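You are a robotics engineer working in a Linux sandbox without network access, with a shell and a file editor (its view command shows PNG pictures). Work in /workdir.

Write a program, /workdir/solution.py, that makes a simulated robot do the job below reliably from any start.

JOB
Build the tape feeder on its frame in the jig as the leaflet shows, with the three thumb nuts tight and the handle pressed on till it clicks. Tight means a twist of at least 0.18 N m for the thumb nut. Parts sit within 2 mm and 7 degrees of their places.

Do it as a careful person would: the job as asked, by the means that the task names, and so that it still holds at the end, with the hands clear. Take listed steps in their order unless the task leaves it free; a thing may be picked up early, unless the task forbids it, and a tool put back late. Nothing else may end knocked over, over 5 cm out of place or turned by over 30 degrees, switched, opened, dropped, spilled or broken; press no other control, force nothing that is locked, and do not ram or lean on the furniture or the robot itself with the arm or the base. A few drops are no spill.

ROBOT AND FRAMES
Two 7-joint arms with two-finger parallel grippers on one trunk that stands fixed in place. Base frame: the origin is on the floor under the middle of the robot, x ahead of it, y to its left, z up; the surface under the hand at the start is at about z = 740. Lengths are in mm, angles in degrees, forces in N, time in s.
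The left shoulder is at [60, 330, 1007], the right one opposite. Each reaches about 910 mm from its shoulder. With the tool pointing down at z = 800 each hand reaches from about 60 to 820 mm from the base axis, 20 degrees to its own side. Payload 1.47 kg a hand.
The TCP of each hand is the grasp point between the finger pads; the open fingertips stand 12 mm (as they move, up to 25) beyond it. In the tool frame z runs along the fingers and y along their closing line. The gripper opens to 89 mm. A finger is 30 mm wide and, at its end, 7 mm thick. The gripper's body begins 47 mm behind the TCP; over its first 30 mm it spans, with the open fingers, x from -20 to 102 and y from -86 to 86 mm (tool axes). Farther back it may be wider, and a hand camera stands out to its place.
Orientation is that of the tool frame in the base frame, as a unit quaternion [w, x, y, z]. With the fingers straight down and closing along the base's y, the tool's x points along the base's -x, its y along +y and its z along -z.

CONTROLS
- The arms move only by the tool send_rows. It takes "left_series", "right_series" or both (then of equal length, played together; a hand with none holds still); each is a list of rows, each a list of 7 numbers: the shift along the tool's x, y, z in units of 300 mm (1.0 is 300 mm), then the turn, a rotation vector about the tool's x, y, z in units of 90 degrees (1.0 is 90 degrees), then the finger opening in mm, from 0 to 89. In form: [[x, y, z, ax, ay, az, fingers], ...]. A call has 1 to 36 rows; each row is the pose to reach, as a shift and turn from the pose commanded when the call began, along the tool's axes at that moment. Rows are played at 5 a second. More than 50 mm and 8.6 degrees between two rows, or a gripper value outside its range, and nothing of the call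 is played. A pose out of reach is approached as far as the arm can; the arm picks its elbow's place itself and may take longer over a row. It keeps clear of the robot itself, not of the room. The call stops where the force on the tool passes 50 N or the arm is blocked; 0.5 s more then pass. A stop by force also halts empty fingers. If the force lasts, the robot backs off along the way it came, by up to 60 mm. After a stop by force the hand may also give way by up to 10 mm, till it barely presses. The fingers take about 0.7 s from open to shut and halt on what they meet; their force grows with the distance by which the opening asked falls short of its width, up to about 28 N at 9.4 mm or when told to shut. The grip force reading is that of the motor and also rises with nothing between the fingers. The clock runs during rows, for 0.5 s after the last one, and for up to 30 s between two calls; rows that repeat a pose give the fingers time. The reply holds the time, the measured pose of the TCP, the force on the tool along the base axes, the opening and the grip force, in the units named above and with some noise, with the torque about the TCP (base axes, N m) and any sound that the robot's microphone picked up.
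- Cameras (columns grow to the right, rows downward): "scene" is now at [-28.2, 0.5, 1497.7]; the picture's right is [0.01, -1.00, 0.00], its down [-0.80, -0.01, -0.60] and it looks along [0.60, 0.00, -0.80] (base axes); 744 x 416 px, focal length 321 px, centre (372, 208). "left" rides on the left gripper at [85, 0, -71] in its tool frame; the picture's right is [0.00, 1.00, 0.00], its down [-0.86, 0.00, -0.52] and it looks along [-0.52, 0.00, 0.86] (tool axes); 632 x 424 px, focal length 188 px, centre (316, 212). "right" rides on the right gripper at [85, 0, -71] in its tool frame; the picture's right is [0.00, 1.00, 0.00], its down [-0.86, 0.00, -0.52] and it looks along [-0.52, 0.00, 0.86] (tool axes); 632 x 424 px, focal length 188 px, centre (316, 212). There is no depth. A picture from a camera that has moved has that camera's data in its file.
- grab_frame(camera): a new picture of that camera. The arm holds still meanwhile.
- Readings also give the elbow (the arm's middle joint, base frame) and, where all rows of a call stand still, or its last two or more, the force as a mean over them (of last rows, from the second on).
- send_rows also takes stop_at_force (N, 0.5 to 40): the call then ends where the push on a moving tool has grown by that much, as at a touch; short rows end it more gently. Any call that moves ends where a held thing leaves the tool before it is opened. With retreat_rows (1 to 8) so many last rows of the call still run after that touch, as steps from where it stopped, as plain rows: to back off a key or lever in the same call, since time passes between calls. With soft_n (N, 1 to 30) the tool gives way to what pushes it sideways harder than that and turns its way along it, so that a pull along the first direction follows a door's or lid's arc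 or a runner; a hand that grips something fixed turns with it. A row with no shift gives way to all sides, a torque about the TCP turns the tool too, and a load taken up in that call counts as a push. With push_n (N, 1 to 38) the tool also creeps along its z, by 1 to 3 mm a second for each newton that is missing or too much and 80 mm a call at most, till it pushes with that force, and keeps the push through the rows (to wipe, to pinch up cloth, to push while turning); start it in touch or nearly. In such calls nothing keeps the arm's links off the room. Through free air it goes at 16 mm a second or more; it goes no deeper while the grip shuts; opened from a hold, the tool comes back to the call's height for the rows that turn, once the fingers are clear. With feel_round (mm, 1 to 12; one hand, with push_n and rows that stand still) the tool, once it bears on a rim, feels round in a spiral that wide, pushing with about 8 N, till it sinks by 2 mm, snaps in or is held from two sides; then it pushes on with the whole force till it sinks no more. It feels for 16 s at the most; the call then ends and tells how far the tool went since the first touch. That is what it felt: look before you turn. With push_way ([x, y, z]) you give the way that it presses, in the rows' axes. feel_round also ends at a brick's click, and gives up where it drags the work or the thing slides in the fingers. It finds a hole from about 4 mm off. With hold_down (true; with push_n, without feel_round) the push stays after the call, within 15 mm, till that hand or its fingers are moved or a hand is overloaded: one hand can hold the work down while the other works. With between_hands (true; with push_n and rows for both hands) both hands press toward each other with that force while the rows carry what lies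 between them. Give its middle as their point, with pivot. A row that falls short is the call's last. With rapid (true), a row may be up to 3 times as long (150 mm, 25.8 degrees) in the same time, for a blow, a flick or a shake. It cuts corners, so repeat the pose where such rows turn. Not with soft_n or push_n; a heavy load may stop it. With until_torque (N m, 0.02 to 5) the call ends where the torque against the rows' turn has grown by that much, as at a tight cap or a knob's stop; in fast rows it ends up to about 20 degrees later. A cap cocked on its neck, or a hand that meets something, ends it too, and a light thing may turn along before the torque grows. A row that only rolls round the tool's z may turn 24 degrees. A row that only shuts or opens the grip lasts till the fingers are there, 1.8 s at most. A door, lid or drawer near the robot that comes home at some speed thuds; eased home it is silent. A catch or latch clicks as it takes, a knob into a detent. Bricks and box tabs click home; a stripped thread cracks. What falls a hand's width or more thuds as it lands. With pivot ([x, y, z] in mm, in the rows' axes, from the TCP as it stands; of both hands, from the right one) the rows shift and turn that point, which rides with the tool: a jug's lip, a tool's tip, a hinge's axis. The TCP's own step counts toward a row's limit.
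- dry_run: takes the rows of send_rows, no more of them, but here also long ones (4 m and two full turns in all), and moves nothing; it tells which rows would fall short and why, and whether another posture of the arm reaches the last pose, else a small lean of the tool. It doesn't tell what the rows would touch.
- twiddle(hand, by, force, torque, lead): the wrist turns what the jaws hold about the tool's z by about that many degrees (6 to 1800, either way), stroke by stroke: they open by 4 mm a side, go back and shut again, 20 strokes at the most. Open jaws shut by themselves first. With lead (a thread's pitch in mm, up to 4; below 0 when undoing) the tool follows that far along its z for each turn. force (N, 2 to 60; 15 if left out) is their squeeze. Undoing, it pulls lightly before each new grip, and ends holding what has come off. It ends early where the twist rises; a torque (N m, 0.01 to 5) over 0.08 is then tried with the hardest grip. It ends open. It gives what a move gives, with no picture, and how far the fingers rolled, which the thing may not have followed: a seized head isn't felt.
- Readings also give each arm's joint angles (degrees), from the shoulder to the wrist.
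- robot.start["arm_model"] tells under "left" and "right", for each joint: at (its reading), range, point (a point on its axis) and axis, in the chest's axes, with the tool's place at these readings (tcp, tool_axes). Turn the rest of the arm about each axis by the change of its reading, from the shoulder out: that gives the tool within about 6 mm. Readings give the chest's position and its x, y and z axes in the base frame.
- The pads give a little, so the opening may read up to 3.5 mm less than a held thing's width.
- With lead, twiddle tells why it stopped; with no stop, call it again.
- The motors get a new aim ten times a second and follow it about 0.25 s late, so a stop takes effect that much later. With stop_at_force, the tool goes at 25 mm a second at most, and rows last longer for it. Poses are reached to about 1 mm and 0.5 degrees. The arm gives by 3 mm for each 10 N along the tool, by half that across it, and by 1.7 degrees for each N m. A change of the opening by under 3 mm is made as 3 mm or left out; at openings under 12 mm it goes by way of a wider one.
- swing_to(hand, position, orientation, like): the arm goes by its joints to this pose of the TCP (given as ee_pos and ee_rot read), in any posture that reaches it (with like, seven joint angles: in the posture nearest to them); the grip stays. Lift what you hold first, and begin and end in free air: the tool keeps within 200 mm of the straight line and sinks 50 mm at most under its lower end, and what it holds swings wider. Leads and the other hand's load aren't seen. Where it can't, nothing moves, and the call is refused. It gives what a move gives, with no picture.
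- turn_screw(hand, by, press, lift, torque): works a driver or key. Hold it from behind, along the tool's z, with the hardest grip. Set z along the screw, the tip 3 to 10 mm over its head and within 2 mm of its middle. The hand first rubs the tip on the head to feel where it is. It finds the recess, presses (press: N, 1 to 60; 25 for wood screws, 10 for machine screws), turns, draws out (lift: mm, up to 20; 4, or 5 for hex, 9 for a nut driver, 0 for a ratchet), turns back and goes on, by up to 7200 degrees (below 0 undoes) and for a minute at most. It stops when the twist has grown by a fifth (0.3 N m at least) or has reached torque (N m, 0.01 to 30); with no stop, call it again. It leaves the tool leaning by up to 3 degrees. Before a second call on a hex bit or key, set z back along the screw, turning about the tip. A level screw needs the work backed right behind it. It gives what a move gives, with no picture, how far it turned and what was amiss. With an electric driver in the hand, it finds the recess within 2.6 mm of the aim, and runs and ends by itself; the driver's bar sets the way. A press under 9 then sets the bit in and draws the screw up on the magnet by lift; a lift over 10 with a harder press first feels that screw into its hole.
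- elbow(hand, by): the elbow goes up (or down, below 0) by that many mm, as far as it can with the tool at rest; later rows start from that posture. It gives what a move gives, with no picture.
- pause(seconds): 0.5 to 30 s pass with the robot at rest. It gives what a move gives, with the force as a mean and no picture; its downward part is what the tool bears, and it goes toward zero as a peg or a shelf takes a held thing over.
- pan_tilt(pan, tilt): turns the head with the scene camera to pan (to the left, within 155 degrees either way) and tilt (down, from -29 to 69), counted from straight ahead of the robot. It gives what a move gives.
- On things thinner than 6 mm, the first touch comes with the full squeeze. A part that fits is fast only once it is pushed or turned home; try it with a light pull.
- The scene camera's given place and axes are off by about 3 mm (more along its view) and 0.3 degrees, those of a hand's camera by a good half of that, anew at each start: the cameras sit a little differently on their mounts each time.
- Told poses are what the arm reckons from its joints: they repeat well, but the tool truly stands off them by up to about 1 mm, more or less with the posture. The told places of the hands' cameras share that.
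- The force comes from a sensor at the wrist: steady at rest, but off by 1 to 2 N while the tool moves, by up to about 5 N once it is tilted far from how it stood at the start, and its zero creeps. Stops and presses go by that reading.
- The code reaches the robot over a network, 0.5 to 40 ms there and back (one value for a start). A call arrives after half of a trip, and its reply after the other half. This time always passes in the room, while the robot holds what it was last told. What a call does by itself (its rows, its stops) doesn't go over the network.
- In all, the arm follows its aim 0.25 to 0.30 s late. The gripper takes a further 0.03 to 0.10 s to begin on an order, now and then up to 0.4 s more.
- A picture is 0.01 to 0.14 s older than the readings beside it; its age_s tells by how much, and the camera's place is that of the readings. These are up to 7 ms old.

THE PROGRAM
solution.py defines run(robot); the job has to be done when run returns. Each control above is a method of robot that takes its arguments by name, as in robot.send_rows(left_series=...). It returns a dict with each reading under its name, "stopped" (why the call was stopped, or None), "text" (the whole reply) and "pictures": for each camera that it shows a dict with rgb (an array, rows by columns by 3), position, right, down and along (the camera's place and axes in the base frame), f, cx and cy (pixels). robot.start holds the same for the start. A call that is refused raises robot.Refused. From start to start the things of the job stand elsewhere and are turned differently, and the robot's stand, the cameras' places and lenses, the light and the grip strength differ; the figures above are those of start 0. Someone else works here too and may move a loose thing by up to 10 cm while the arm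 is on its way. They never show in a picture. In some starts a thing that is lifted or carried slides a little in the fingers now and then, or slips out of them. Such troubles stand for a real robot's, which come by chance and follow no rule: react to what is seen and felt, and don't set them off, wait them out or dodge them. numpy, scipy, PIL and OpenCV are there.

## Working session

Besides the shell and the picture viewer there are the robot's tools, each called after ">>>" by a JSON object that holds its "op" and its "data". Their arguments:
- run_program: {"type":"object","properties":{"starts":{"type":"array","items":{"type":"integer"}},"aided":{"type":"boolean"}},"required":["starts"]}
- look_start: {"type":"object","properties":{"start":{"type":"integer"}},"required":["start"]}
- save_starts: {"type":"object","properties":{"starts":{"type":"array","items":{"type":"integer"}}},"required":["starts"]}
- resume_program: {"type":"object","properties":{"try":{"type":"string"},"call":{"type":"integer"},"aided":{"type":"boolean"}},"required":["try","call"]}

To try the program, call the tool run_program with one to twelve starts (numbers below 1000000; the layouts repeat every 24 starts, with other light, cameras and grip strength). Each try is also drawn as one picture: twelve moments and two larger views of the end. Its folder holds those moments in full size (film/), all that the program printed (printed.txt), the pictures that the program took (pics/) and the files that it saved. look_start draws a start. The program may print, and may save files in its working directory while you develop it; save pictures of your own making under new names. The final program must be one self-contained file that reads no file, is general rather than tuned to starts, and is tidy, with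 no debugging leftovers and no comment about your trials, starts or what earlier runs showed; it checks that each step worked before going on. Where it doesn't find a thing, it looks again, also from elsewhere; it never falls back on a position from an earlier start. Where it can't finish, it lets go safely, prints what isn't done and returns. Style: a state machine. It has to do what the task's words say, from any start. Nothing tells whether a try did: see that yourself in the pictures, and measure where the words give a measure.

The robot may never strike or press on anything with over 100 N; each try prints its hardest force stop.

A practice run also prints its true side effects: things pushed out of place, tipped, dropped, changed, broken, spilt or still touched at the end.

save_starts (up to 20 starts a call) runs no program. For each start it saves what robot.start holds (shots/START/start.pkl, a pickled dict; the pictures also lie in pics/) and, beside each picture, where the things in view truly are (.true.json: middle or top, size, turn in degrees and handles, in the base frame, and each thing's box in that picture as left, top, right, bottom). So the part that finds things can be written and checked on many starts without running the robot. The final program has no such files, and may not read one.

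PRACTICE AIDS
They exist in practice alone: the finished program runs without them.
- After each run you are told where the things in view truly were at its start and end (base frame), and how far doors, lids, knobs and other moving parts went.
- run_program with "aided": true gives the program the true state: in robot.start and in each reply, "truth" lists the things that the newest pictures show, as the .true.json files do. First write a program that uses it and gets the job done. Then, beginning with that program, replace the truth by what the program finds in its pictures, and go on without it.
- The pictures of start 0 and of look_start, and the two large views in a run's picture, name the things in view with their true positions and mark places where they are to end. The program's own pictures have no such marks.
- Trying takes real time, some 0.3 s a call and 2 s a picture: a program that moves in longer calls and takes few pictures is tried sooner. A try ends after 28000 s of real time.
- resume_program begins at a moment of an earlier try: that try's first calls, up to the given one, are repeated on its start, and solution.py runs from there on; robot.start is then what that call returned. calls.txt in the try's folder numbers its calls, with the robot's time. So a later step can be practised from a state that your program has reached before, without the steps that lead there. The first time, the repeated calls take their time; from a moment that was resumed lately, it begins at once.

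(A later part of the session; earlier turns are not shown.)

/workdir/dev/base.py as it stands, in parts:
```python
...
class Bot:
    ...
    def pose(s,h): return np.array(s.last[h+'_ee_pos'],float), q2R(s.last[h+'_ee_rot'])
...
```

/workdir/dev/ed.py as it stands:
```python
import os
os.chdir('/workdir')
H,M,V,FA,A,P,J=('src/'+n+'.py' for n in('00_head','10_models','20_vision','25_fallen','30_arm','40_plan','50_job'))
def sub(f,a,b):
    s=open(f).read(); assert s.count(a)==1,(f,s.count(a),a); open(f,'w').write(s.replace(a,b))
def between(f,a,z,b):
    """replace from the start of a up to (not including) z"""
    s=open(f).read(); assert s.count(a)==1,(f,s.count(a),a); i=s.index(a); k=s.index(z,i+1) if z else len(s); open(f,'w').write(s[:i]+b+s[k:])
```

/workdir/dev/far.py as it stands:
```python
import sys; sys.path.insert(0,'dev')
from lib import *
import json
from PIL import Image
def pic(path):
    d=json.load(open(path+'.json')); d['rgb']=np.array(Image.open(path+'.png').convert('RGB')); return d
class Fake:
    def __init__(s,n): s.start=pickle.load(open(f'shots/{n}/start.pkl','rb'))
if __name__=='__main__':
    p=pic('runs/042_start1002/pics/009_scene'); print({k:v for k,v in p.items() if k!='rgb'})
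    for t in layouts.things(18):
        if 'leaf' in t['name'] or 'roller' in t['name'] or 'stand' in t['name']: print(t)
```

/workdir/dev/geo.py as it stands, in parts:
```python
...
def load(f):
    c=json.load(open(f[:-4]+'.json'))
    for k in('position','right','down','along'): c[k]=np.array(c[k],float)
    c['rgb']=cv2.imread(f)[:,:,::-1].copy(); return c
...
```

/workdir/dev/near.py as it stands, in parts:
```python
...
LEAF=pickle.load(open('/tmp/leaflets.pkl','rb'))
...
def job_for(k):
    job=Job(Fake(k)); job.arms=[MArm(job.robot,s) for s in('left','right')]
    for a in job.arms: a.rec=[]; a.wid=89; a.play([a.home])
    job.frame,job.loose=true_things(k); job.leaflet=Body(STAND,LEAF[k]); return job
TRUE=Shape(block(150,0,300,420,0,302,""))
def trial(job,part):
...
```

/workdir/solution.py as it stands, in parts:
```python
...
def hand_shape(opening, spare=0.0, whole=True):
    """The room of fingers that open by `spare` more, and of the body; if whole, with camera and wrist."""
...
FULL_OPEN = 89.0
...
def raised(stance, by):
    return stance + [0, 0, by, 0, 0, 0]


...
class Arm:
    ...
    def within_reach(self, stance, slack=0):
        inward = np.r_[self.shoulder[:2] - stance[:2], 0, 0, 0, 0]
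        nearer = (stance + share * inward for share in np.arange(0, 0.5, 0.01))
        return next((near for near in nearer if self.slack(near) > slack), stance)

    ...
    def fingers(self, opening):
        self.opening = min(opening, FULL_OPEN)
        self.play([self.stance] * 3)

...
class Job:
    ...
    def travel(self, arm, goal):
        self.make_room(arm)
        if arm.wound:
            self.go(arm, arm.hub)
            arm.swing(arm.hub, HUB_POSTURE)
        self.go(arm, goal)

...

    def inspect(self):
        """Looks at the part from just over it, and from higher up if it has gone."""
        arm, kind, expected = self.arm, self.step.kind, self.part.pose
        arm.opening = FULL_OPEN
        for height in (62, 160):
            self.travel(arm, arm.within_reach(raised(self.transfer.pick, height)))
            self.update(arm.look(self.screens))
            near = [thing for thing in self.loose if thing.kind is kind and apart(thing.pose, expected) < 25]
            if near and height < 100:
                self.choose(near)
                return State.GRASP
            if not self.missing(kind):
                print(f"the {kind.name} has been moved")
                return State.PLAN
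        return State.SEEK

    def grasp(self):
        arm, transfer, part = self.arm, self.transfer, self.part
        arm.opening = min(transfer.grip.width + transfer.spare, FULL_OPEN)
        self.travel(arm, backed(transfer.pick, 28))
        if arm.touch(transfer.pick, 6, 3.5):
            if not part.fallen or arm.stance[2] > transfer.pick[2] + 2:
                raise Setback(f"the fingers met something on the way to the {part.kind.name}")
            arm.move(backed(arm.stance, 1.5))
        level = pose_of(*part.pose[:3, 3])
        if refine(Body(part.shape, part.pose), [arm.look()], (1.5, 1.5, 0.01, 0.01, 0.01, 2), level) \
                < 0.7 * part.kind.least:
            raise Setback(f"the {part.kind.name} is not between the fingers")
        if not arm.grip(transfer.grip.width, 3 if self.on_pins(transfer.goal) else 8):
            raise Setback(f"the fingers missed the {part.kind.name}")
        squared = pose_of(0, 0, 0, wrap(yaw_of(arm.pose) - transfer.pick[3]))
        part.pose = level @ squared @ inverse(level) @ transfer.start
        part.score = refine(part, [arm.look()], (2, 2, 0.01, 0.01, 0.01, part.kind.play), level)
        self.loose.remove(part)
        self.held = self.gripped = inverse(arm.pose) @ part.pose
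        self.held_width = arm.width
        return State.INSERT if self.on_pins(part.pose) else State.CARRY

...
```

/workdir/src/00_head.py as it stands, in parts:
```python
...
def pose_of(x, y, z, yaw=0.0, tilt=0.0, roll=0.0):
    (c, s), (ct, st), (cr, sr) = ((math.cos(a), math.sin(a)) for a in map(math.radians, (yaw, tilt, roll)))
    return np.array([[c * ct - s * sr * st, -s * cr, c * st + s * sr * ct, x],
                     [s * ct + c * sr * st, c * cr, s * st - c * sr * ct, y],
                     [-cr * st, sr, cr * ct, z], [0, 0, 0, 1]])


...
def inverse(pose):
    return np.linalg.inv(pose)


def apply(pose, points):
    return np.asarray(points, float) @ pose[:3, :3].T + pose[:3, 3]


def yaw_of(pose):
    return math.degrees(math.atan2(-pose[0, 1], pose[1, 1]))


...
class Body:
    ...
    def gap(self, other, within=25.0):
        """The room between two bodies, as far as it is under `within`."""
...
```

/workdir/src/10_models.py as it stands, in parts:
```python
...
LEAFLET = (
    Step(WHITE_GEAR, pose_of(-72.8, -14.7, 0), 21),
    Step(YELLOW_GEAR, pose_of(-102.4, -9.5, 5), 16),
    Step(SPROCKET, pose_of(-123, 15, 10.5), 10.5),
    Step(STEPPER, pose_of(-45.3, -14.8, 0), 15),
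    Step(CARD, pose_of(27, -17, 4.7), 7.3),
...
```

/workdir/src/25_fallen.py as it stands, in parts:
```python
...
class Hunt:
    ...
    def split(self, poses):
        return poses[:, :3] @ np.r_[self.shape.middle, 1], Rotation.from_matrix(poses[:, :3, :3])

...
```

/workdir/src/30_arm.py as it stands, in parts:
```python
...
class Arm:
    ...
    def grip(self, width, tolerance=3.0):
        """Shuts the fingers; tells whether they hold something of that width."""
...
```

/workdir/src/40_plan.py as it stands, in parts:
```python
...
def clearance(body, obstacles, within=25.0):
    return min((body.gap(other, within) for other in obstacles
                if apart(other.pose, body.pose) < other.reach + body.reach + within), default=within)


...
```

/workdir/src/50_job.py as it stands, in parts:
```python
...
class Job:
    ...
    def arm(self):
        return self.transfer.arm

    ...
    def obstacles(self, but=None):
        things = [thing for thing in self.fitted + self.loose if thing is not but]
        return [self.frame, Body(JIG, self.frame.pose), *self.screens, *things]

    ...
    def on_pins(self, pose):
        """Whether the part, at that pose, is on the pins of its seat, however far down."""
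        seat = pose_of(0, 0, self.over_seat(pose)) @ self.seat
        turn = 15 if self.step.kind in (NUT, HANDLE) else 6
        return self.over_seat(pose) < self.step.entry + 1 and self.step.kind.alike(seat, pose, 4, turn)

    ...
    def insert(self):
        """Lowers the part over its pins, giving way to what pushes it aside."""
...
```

```bash
cd /workdir && cat > dev/near2.py <<'EOF'
import sys; sys.path.insert(0,'dev')
from near import *
rng=np.random.default_rng(int(sys.argv[1])); n=0; bad=0; t0=time.time()
order=[s.kind for s in LEAFLET]
while time.time()-t0<float(sys.argv[2]):
    k=rng.integers(24); job=job_for(k); alls=job.loose; part=alls[rng.integers(len(alls))]
    a=rng.uniform(0,6.283); d=rng.uniform(40,100)
    part.pose=pose_of(*(part.pose[:2,3]+[d*math.cos(a),d*math.sin(a)]),740,yaw_of(part.pose)+rng.uniform(-30,30))
    job.loose=[t for t in alls if order.index(t.kind)>=order.index(part.kind)]
    x,y=part.pose[:2,3]; g=part.gap(Body(TRUE,LEAF[k]),120)
    if math.hypot(x-60,abs(y)-330)>865 or abs(y)>600 or clearance(part,job.obstacles(part))<8 or (g>70 and x<820): continue
    n+=1; gaps,t=trial(job,part)
    if gaps is None or min(gaps)<3:
        bad+=1; print(k,part.kind.name,part.pose[:2,3].round(),round(yaw_of(part.pose)),'rel',apply(inverse(pose_of(*LEAF[k][:3,3],yaw_of(LEAF[k]))),part.pose[:3,3])[:2].round(),'gap',round(g),gaps,gaps and (job.arm.side[0],job.transfer.pick[3:].round().tolist(),'direct' if job.on_pins(job.transfer.goal) else 'rescue' if job.transfer.grip.depth==0 else 'relay'),f'{t:.0f}s',flush=True)
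print(n,bad)
EOF
(python dev/near2.py 1 200 > /tmp/n1.txt &  python dev/near2.py 2 200 > /tmp/n2.txt; wait); cat /tmp/n1.txt /tmp/n2.txt | tr -s ' ' | head -60
```

```text
19 control card [908. 251.] 89 rel [ 85. 266.] gap 21 None None 8s
18 guide roller [905. 407.] -150 rel [ 71. 253.] gap 36 [3, 25, 2, 10] ('l', [150.0, 57.0, 0.0], 'relay') 0s
2 thumb nut [ 887. -402.] 171 rel [ 59. -284.] gap 61 [2, 19, 0, 10] ('r', [171.0, 33.0, 0.0], 'relay') 0s
18 guide roller [891. 387.] -124 rel [ 57. 233.] gap 16 [15, 25, -5, 4] ('l', [157.0, 55.0, 0.0], 'rescue') 19s
7 control card [893. 359.] -57 rel [ 81. 307.] gap 43 [-1, 10, -1, 21] ('l', [213.0, 45.0, 0.0], 'direct') 0s
16 handle [ 911. -303.] 63 rel [ 99. -304.] gap 56 [-4, 6, -4, 19] ('r', [153.0, 45.0, 0.0], 'direct') 0s
18 guide roller [903. 387.] -128 rel [ 69. 233.] gap 16 None None 18s
2 thumb nut [ 852. -357.] -161 rel [ 24. -238.] gap 15 None None 18s
572 8
18 thumb nut [863. -84.] -52 rel [ 28. -238.] gap 15 None None 13s
19 control card [913. 253.] 105 rel [ 91. 269.] gap 20 None None 9s
19 control card [915. 262.] 93 rel [ 93. 278.] gap 30 [10, 14, 2, 13] ('l', [171.0, 57.0, 0.0], 'relay') 4s
16 handle [ 881. -254.] 81 rel [ 65. -259.] gap 28 None None 10s
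16 handle [ 897. -244.] 95 rel [ 80. -247.] gap 16 None None 11s
16 handle [ 912. -284.] 80 rel [ 99. -285.] gap 53 [-11, 18, -11, 13] ('r', [170.0, 45.0, 0.0], 'direct') 0s
16 handle [ 913. -271.] 77 rel [ 98. -272.] gap 38 None None 11s
2 thumb nut [ 853. -360.] -160 rel [ 26. -241.] gap 19 [16, 25, 0, 7] ('r', [182.0, 48.0, 0.0], 'rescue') 20s
7 thumb nut [ 874. -188.] 59 rel [ 11. -235.] gap 12 None None 16s
411 9
```

```bash
cd /workdir && cat > /tmp/e.py <<'EOF'
import sys; sys.path.insert(0,'dev')
from ed import *
sub(J,'''    def inspect(self):
''','''    def vantage(self, height):
        """The stance that high over the pick, or as much higher as keeps open fingers off the leaflet."""
        stances = [self.arm.within_reach(raised(self.transfer.pick, height + more)) for more in range(0, 100, 10)]
        return max(stances, key=lambda stance: clearance(Body(hand_shape(FULL_OPEN), pose_of(*stance)), self.screens, 8))

    def inspect(self):
''')
sub(J,"self.travel(arm, arm.within_reach(raised(self.transfer.pick, height)))","self.travel(arm, self.vantage(height))")
sub(J,"arm.opening = min(transfer.grip.width + transfer.spare, FULL_OPEN)","arm.fingers(transfer.grip.width + transfer.spare)")
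sub(J,'''        stances = [self.arm.within_reach(raised(self.transfer.pick, height + more)) for more in range(0, 100, 10)]
        return max(stances, key=lambda stance: clearance(Body(hand_shape(FULL_OPEN), pose_of(*stance)), self.screens, 8))
''','''        stances = [self.arm.within_reach(raised(self.transfer.pick, height + more)) for more in range(0, 100, 10)]
        hand = hand_shape(FULL_OPEN)
        return max(stances, key=lambda stance: clearance(Body(hand, pose_of(*stance)), self.screens, 8))
''')
EOF
python /tmp/e.py; (python dev/near2.py 1 150 > /tmp/n1.txt &  python dev/near2.py 2 150 > /tmp/n2.txt; wait); cat /tmp/n1.txt /tmp/n2.txt | tr -s ' ' | grep -v None | head -30; cat src/[0-8]*.py > solution.py; awk 'length>120' solution.py; python -m pyflakes solution.py 2>&1 | head; cp -r src src_bak_043; md5sum solution.py
```

```text
18 guide roller [905. 407.] -150 rel [ 71. 253.] gap 36 [13, 25, 2, 10] ('l', [150.0, 57.0, 0.0], 'relay') 1s
2 thumb nut [ 887. -402.] 171 rel [ 59. -284.] gap 61 [12, 24, 0, 10] ('r', [171.0, 33.0, 0.0], 'relay') 0s
18 guide roller [891. 387.] -124 rel [ 57. 233.] gap 16 [15, 25, -5, 4] ('l', [157.0, 55.0, 0.0], 'rescue') 32s
352 5
261 3
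python3.13: No module named pyflakes
3a71181871e9b4011484cbaa61a9cc9b  solution.py
```

>>> {"op": "run_program", "data": {"starts": [1002,1026,1010,1022,1027,1016]}}

```text
start 1002: the program ran to its end; ended at 1091 s after 622 calls; force stops 0; side effects: none; picture: runs/043_start1002/film.png
truly, at the start (base frame, mm): white gear middle [345.0, 265.0, 751.0], turned 59.0 degrees; yellow gear middle [657.0, 406.0, 747.0], turned 18.0 degrees; sprocket wheel middle [685.0, 553.0, 745.0], turned -132.0 degrees; stepper drive middle [759.0, 344.0, 751.0], turned -58.0 degrees; feeder control card middle [403.0, 385.0, 746.0], turned 61.0 degrees; guide roller middle [654.0, 119.0, 750.0], turned 3.0 degrees; guide roller middle [850.0, 400.0, 750.0], turned -143.0 degrees; peel wheel middle [365.0, 109.0, 749.0], turned -38.0 degrees; pinch wheel middle [456.0, -177.0, 749.0], turned 62.0 degrees; latch lever middle [553.0, -164.0, 749.0], turned 145.0 degrees; feeder side cover middle [747.0, 82.0, 748.0], turned -90.0 degrees; thumb nut middle [681.0, -180.0, 747.0], turned -127.0 degrees; thumb nut middle [662.0, -95.0, 747.0], turned 145.0 degrees; thumb nut middle [838.0, -125.0, 747.0], turned -42.0 degrees; feeder handle middle [390.0, -80.0, 753.0], turned 88.0 degrees; feeder frame middle [576.0, 98.0, 766.0], turned -90.0 degrees
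truly, at the end (base frame, mm): white gear middle [561.0, 192.0, 762.0], turned 55.0 degrees; yellow gear middle [567.0, 222.0, 764.0], turned -21.0 degrees; sprocket wheel middle [591.0, 242.0, 768.0], turned -132.0 degrees; stepper drive middle [562.0, 165.0, 763.0], turned -90.0 degrees; feeder control card middle [559.0, 92.0, 763.0], turned -90.0 degrees; guide roller middle [605.0, 128.0, 762.0], turned 180.0 degrees; guide roller middle [603.0, 180.0, 762.0], turned -145.0 degrees; peel wheel middle [601.0, 32.0, 761.0], turned -38.0 degrees; pinch wheel middle [601.0, 3.0, 761.0], turned 95.0 degrees; latch lever middle [552.0, -15.0, 761.0], turned -90.0 degrees; feeder side cover middle [577.0, 119.0, 782.0], turned -90.0 degrees; thumb nut middle [544.0, 260.0, 784.0], turned -164.0 degrees; thumb nut middle [608.0, 80.0, 784.0], turned 113.0 degrees; thumb nut middle [577.0, -24.0, 784.0], turned -67.0 degrees; feeder handle middle [601.0, -57.0, 765.0], turned 90.0 degrees
white gear fitted
yellow gear fitted
sprocket wheel fitted
stepper drive fitted
control card fitted
guide roller fitted
guide roller fitted
latch lever fitted
pinch wheel fitted
peel wheel fitted
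side cover fitted
thumb nut fitted
thumb nut fitted
thumb nut fitted
handle fitted
done

start 1026: the program ran to its end; ended at 1053 s after 601 calls; force stops 0; side effects: none; picture: runs/043_start1026/film.png
truly, at the start (base frame, mm): white gear middle [345.0, 265.0, 751.0], turned 59.0 degrees; yellow gear middle [657.0, 406.0, 747.0], turned 18.0 degrees; sprocket wheel middle [685.0, 553.0, 745.0], turned -132.0 degrees; stepper drive middle [759.0, 344.0, 751.0], turned -58.0 degrees; feeder control card middle [403.0, 385.0, 746.0], turned 61.0 degrees; guide roller middle [654.0, 119.0, 750.0], turned 3.0 degrees; guide roller middle [850.0, 400.0, 750.0], turned -143.0 degrees; peel wheel middle [365.0, 109.0, 749.0], turned -38.0 degrees; pinch wheel middle [456.0, -177.0, 749.0], turned 62.0 degrees; latch lever middle [553.0, -164.0, 749.0], turned 145.0 degrees; feeder side cover middle [747.0, 82.0, 748.0], turned -90.0 degrees; thumb nut middle [681.0, -180.0, 747.0], turned -127.0 degrees; thumb nut middle [662.0, -95.0, 747.0], turned 145.0 degrees; thumb nut middle [838.0, -125.0, 747.0], turned -42.0 degrees; feeder handle middle [390.0, -80.0, 753.0], turned 88.0 degrees; feeder frame middle [576.0, 98.0, 766.0], turned -90.0 degrees
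truly, at the end (base frame, mm): white gear middle [561.0, 192.0, 762.0], turned 59.0 degrees; yellow gear middle [566.0, 221.0, 764.0], turned -29.0 degrees; sprocket wheel middle [591.0, 242.0, 768.0], turned -131.0 degrees; stepper drive middle [561.0, 165.0, 763.0], turned -90.0 degrees; feeder control card middle [559.0, 92.0, 763.0], turned -90.0 degrees; guide roller middle [605.0, 128.0, 762.0], turned -179.0 degrees; guide roller middle [603.0, 180.0, 762.0], turned -144.0 degrees; peel wheel middle [601.0, 32.0, 761.0], turned -32.0 degrees; pinch wheel middle [601.0, 2.0, 761.0], turned 84.0 degrees; latch lever middle [551.0, -15.0, 761.0], turned -90.0 degrees; feeder side cover middle [576.0, 118.0, 782.0], turned -90.0 degrees; thumb nut middle [544.0, 260.0, 784.0], turned -156.0 degrees; thumb nut middle [608.0, 80.0, 784.0], turned 49.0 degrees; thumb nut middle [577.0, -24.0, 784.0], turned -69.0 degrees; feeder handle middle [601.0, -57.0, 765.0], turned 90.0 degrees
white gear fitted
yellow gear fitted
sprocket wheel fitted
stepper drive fitted
control card fitted
guide roller fitted
guide roller fitted
latch lever fitted
pinch wheel fitted
peel wheel fitted
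side cover fitted
thumb nut fitted
thumb nut fitted
thumb nut fitted
handle fitted
done

start 1010: the program ran to its end; ended at 1017 s after 581 calls; force stops 0; side effects: none; picture: runs/043_start1010/film.png
truly, at the start (base frame, mm): white gear middle [713.0, 261.0, 751.0], turned -75.0 degrees; yellow gear middle [443.0, 154.0, 747.0], turned 123.0 degrees; sprocket wheel middle [650.0, 374.0, 745.0], turned -163.0 degrees; stepper drive middle [460.0, 7.0, 751.0], turned -145.0 degrees; feeder control card middle [609.0, 142.0, 746.0], turned 33.0 degrees; guide roller middle [445.0, 240.0, 750.0], turned 86.0 degrees; guide roller middle [750.0, 174.0, 750.0], turned 165.0 degrees; peel wheel middle [883.0, -391.0, 749.0], turned 19.0 degrees; pinch wheel middle [374.0, -387.0, 749.0], turned 69.0 degrees; latch lever middle [562.0, -391.0, 749.0], turned 72.0 degrees; feeder side cover middle [739.0, -82.0, 748.0], turned -85.0 degrees; thumb nut middle [792.0, -372.0, 747.0], turned 176.0 degrees; thumb nut middle [369.0, -453.0, 747.0], turned 49.0 degrees; thumb nut middle [697.0, -379.0, 747.0], turned -132.0 degrees; feeder handle middle [723.0, -281.0, 753.0], turned 127.0 degrees; feeder frame middle [576.0, -102.0, 766.0], turned -90.0 degrees
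truly, at the end (base frame, mm): white gear middle [561.0, -8.0, 762.0], turned -69.0 degrees; yellow gear middle [567.0, 21.0, 764.0], turned 119.0 degrees; sprocket wheel middle [591.0, 42.0, 768.0], turned -164.0 degrees; stepper drive middle [561.0, -35.0, 763.0], turned -90.0 degrees; feeder control card middle [559.0, -108.0, 763.0], turned -90.0 degrees; guide roller middle [603.0, -20.0, 762.0], turned 85.0 degrees; guide roller middle [605.0, -72.0, 762.0], turned 169.0 degrees; peel wheel middle [601.0, -168.0, 761.0], turned 64.0 degrees; pinch wheel middle [601.0, -197.0, 761.0], turned 79.0 degrees; latch lever middle [551.0, -215.0, 761.0], turned -90.0 degrees; feeder side cover middle [576.0, -81.0, 782.0], turned -90.0 degrees; thumb nut middle [577.0, -224.0, 784.0], turned 148.0 degrees; thumb nut middle [544.0, 60.0, 784.0], turned 19.0 degrees; thumb nut middle [608.0, -120.0, 784.0], turned -157.0 degrees; feeder handle middle [601.0, -257.0, 765.0], turned -90.0 degrees
white gear fitted
yellow gear fitted
sprocket wheel fitted
stepper drive fitted
control card fitted
guide roller fitted
guide roller fitted
latch lever fitted
pinch wheel fitted
peel wheel fitted
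side cover fitted
thumb nut fitted
thumb nut fitted
thumb nut fitted
handle fitted
done

start 1022: the program ran to its end; ended at 1136 s after 636 calls; force stops 0; side effects: none; picture: runs/043_start1022/film.png
truly, at the start (base frame, mm): white gear middle [478.0, 48.0, 751.0], turned 60.0 degrees; yellow gear middle [647.0, 457.0, 747.0], turned -78.0 degrees; sprocket wheel middle [385.0, 288.0, 745.0], turned -33.0 degrees; stepper drive middle [806.0, 426.0, 751.0], turned 58.0 degrees; feeder control card middle [627.0, 581.0, 746.0], turned -64.0 degrees; guide roller middle [631.0, 337.0, 750.0], turned -20.0 degrees; guide roller middle [781.0, 300.0, 750.0], turned -108.0 degrees; peel wheel middle [442.0, -224.0, 749.0], turned 9.0 degrees; pinch wheel middle [745.0, -137.0, 749.0], turned -29.0 degrees; latch lever middle [459.0, -63.0, 749.0], turned -93.0 degrees; feeder side cover middle [710.0, 116.0, 748.0], turned -93.0 degrees; thumb nut middle [636.0, -210.0, 747.0], turned 157.0 degrees; thumb nut middle [591.0, -290.0, 747.0], turned -61.0 degrees; thumb nut middle [565.0, -158.0, 747.0], turned -7.0 degrees; feeder handle middle [913.0, -221.0, 753.0], turned -41.0 degrees; feeder frame middle [576.0, 98.0, 766.0], turned -90.0 degrees
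truly, at the end (base frame, mm): white gear middle [561.0, 192.0, 762.0], turned 59.0 degrees; yellow gear middle [567.0, 222.0, 764.0], turned -125.0 degrees; sprocket wheel middle [591.0, 242.0, 768.0], turned -33.0 degrees; stepper drive middle [562.0, 165.0, 763.0], turned -90.0 degrees; feeder control card middle [559.0, 92.0, 763.0], turned -90.0 degrees; guide roller middle [603.0, 180.0, 762.0], turned -23.0 degrees; guide roller middle [605.0, 129.0, 762.0], turned -103.0 degrees; peel wheel middle [601.0, 32.0, 761.0], turned 23.0 degrees; pinch wheel middle [602.0, 3.0, 761.0], turned -15.0 degrees; latch lever middle [551.0, -15.0, 761.0], turned -90.0 degrees; feeder side cover middle [576.0, 119.0, 782.0], turned -90.0 degrees; thumb nut middle [608.0, 80.0, 784.0], turned 132.0 degrees; thumb nut middle [577.0, -24.0, 784.0], turned -88.0 degrees; thumb nut middle [544.0, 260.0, 784.0], turned -48.0 degrees; feeder handle middle [601.0, -57.0, 765.0], turned 90.0 degrees
white gear fitted
yellow gear fitted
sprocket wheel fitted
stepper drive fitted
control card fitted
guide roller fitted
guide roller fitted
latch lever fitted
pinch wheel fitted
peel wheel fitted
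side cover fitted
thumb nut fitted
thumb nut fitted
thumb nut fitted
CARRY: the right arm did not get through: stopped in row 15 (right hand): the held thing left the tool; the commanded pose is now the measured one
handle fitted
done

start 1027: the program ran to its end; ended at 1129 s after 637 calls; force stops 0; side effects: none; picture: runs/043_start1027/film.png
truly, at the start (base frame, mm): white gear middle [424.0, 191.0, 751.0], turned 134.0 degrees; yellow gear middle [657.0, 244.0, 747.0], turned 125.0 degrees; sprocket wheel middle [371.0, 61.0, 745.0], turned 123.0 degrees; stepper drive middle [768.0, 422.0, 751.0], turned -20.0 degrees; feeder control card middle [866.0, 300.0, 746.0], turned 110.0 degrees; guide roller middle [460.0, 305.0, 750.0], turned 63.0 degrees; guide roller middle [588.0, 364.0, 750.0], turned 139.0 degrees; peel wheel middle [881.0, -274.0, 749.0], turned 161.0 degrees; pinch wheel middle [534.0, -422.0, 749.0], turned -122.0 degrees; latch lever middle [358.0, -265.0, 749.0], turned -8.0 degrees; feeder side cover middle [726.0, -43.0, 748.0], turned -85.0 degrees; thumb nut middle [641.0, -531.0, 747.0], turned -49.0 degrees; thumb nut middle [413.0, -162.0, 747.0], turned 60.0 degrees; thumb nut middle [454.0, -325.0, 747.0], turned -17.0 degrees; feeder handle middle [668.0, -276.0, 753.0], turned -40.0 degrees; feeder frame middle [576.0, -52.0, 766.0], turned -90.0 degrees
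truly, at the end (base frame, mm): white gear middle [562.0, 42.0, 762.0], turned 130.0 degrees; yellow gear middle [567.0, 71.0, 764.0], turned 92.0 degrees; sprocket wheel middle [591.0, 92.0, 768.0], turned 123.0 degrees; stepper drive middle [561.0, 15.0, 763.0], turned -90.0 degrees; feeder control card middle [559.0, -58.0, 763.0], turned -90.0 degrees; guide roller middle [603.0, 30.0, 762.0], turned 63.0 degrees; guide roller middle [605.0, -22.0, 762.0], turned 142.0 degrees; peel wheel middle [601.0, -118.0, 761.0], turned 142.0 degrees; pinch wheel middle [601.0, -148.0, 761.0], turned -149.0 degrees; latch lever middle [551.0, -165.0, 761.0], turned -90.0 degrees; feeder side cover middle [577.0, -31.0, 782.0], turned -90.0 degrees; thumb nut middle [577.0, -174.0, 784.0], turned -84.0 degrees; thumb nut middle [544.0, 110.0, 784.0], turned 28.0 degrees; thumb nut middle [608.0, -70.0, 784.0], turned -39.0 degrees; feeder handle middle [601.0, -207.0, 765.0], turned 90.0 degrees
white gear fitted
yellow gear fitted
sprocket wheel fitted
GRASP: the stepper drive is not between the fingers
stepper drive fitted
control card fitted
guide roller fitted
guide roller fitted
latch lever fitted
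pinch wheel fitted
peel wheel fitted
side cover fitted
thumb nut fitted
thumb nut fitted
thumb nut fitted
handle fitted
done

start 1016: the program ran to its end; ended at 999 s after 587 calls; force stops 0; side effects: none; picture: runs/043_start1016/film.png
truly, at the start (base frame, mm): white gear middle [408.0, 72.0, 751.0], turned 9.0 degrees; yellow gear middle [831.0, 232.0, 747.0], turned -105.0 degrees; sprocket wheel middle [908.0, 218.0, 745.0], turned 179.0 degrees; stepper drive middle [318.0, 198.0, 751.0], turned -179.0 degrees; feeder control card middle [670.0, 258.0, 746.0], turned -3.0 degrees; guide roller middle [740.0, 314.0, 750.0], turned -4.0 degrees; guide roller middle [442.0, 241.0, 750.0], turned 21.0 degrees; peel wheel middle [423.0, -29.0, 749.0], turned -113.0 degrees; pinch wheel middle [730.0, -237.0, 749.0], turned 147.0 degrees; latch lever middle [556.0, -244.0, 749.0], turned -116.0 degrees; feeder side cover middle [710.0, 45.0, 748.0], turned -83.0 degrees; thumb nut middle [493.0, -316.0, 747.0], turned -65.0 degrees; thumb nut middle [707.0, -379.0, 747.0], turned 43.0 degrees; thumb nut middle [648.0, -377.0, 747.0], turned 102.0 degrees; feeder handle middle [660.0, -243.0, 753.0], turned 11.0 degrees; feeder frame middle [576.0, -2.0, 766.0], turned -90.0 degrees
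truly, at the end (base frame, mm): white gear middle [562.0, 92.0, 762.0], turned 12.0 degrees; yellow gear middle [567.0, 121.0, 764.0], turned -124.0 degrees; sprocket wheel middle [592.0, 142.0, 768.0], turned -167.0 degrees; stepper drive middle [562.0, 65.0, 763.0], turned -90.0 degrees; feeder control card middle [559.0, -8.0, 763.0], turned -90.0 degrees; guide roller middle [604.0, 80.0, 762.0], turned -5.0 degrees; guide roller middle [605.0, 28.0, 762.0], turned 22.0 degrees; peel wheel middle [601.0, -68.0, 761.0], turned -103.0 degrees; pinch wheel middle [601.0, -98.0, 761.0], turned 155.0 degrees; latch lever middle [551.0, -115.0, 761.0], turned -90.0 degrees; feeder side cover middle [577.0, 18.0, 782.0], turned -90.0 degrees; thumb nut middle [577.0, -124.0, 784.0], turned -89.0 degrees; thumb nut middle [544.0, 160.0, 784.0], turned 5.0 degrees; thumb nut middle [608.0, -20.0, 784.0], turned 77.0 degrees; feeder handle middle [601.0, -157.0, 765.0], turned 90.0 degrees
white gear fitted
yellow gear fitted
sprocket wheel fitted
stepper drive fitted
control card fitted
guide roller fitted
guide roller fitted
latch lever fitted
pinch wheel fitted
peel wheel fitted
side cover fitted
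thumb nut fitted
thumb nut fitted
thumb nut fitted
handle fitted
done
```

```bash
cd /workdir && cat > /tmp/v.py <<'EOF'
import sys; sys.path.insert(0,'dev')
from far import *
fs=[f for f in sorted(glob.glob('runs/043_start1027/pics/*_left.json')) if np.linalg.norm(np.array(json.load(open(f))['position'][:2])-[768,422])<150 and int(f.split('/')[-1][:3])>70][:6]
print([f[-13:] for f in fs])
ims=[cv2.resize(pic(f[:-5])['rgb'],(474,318)) for f in fs]
Image.fromarray(np.vstack([np.hstack(ims[:3]),np.hstack(ims[3:])])).save('/tmp/far.png')
EOF
python /tmp/v.py
```

```text
['148_left.json', '152_left.json', '155_left.json', '158_left.json', '164_left.json', '168_left.json']
```

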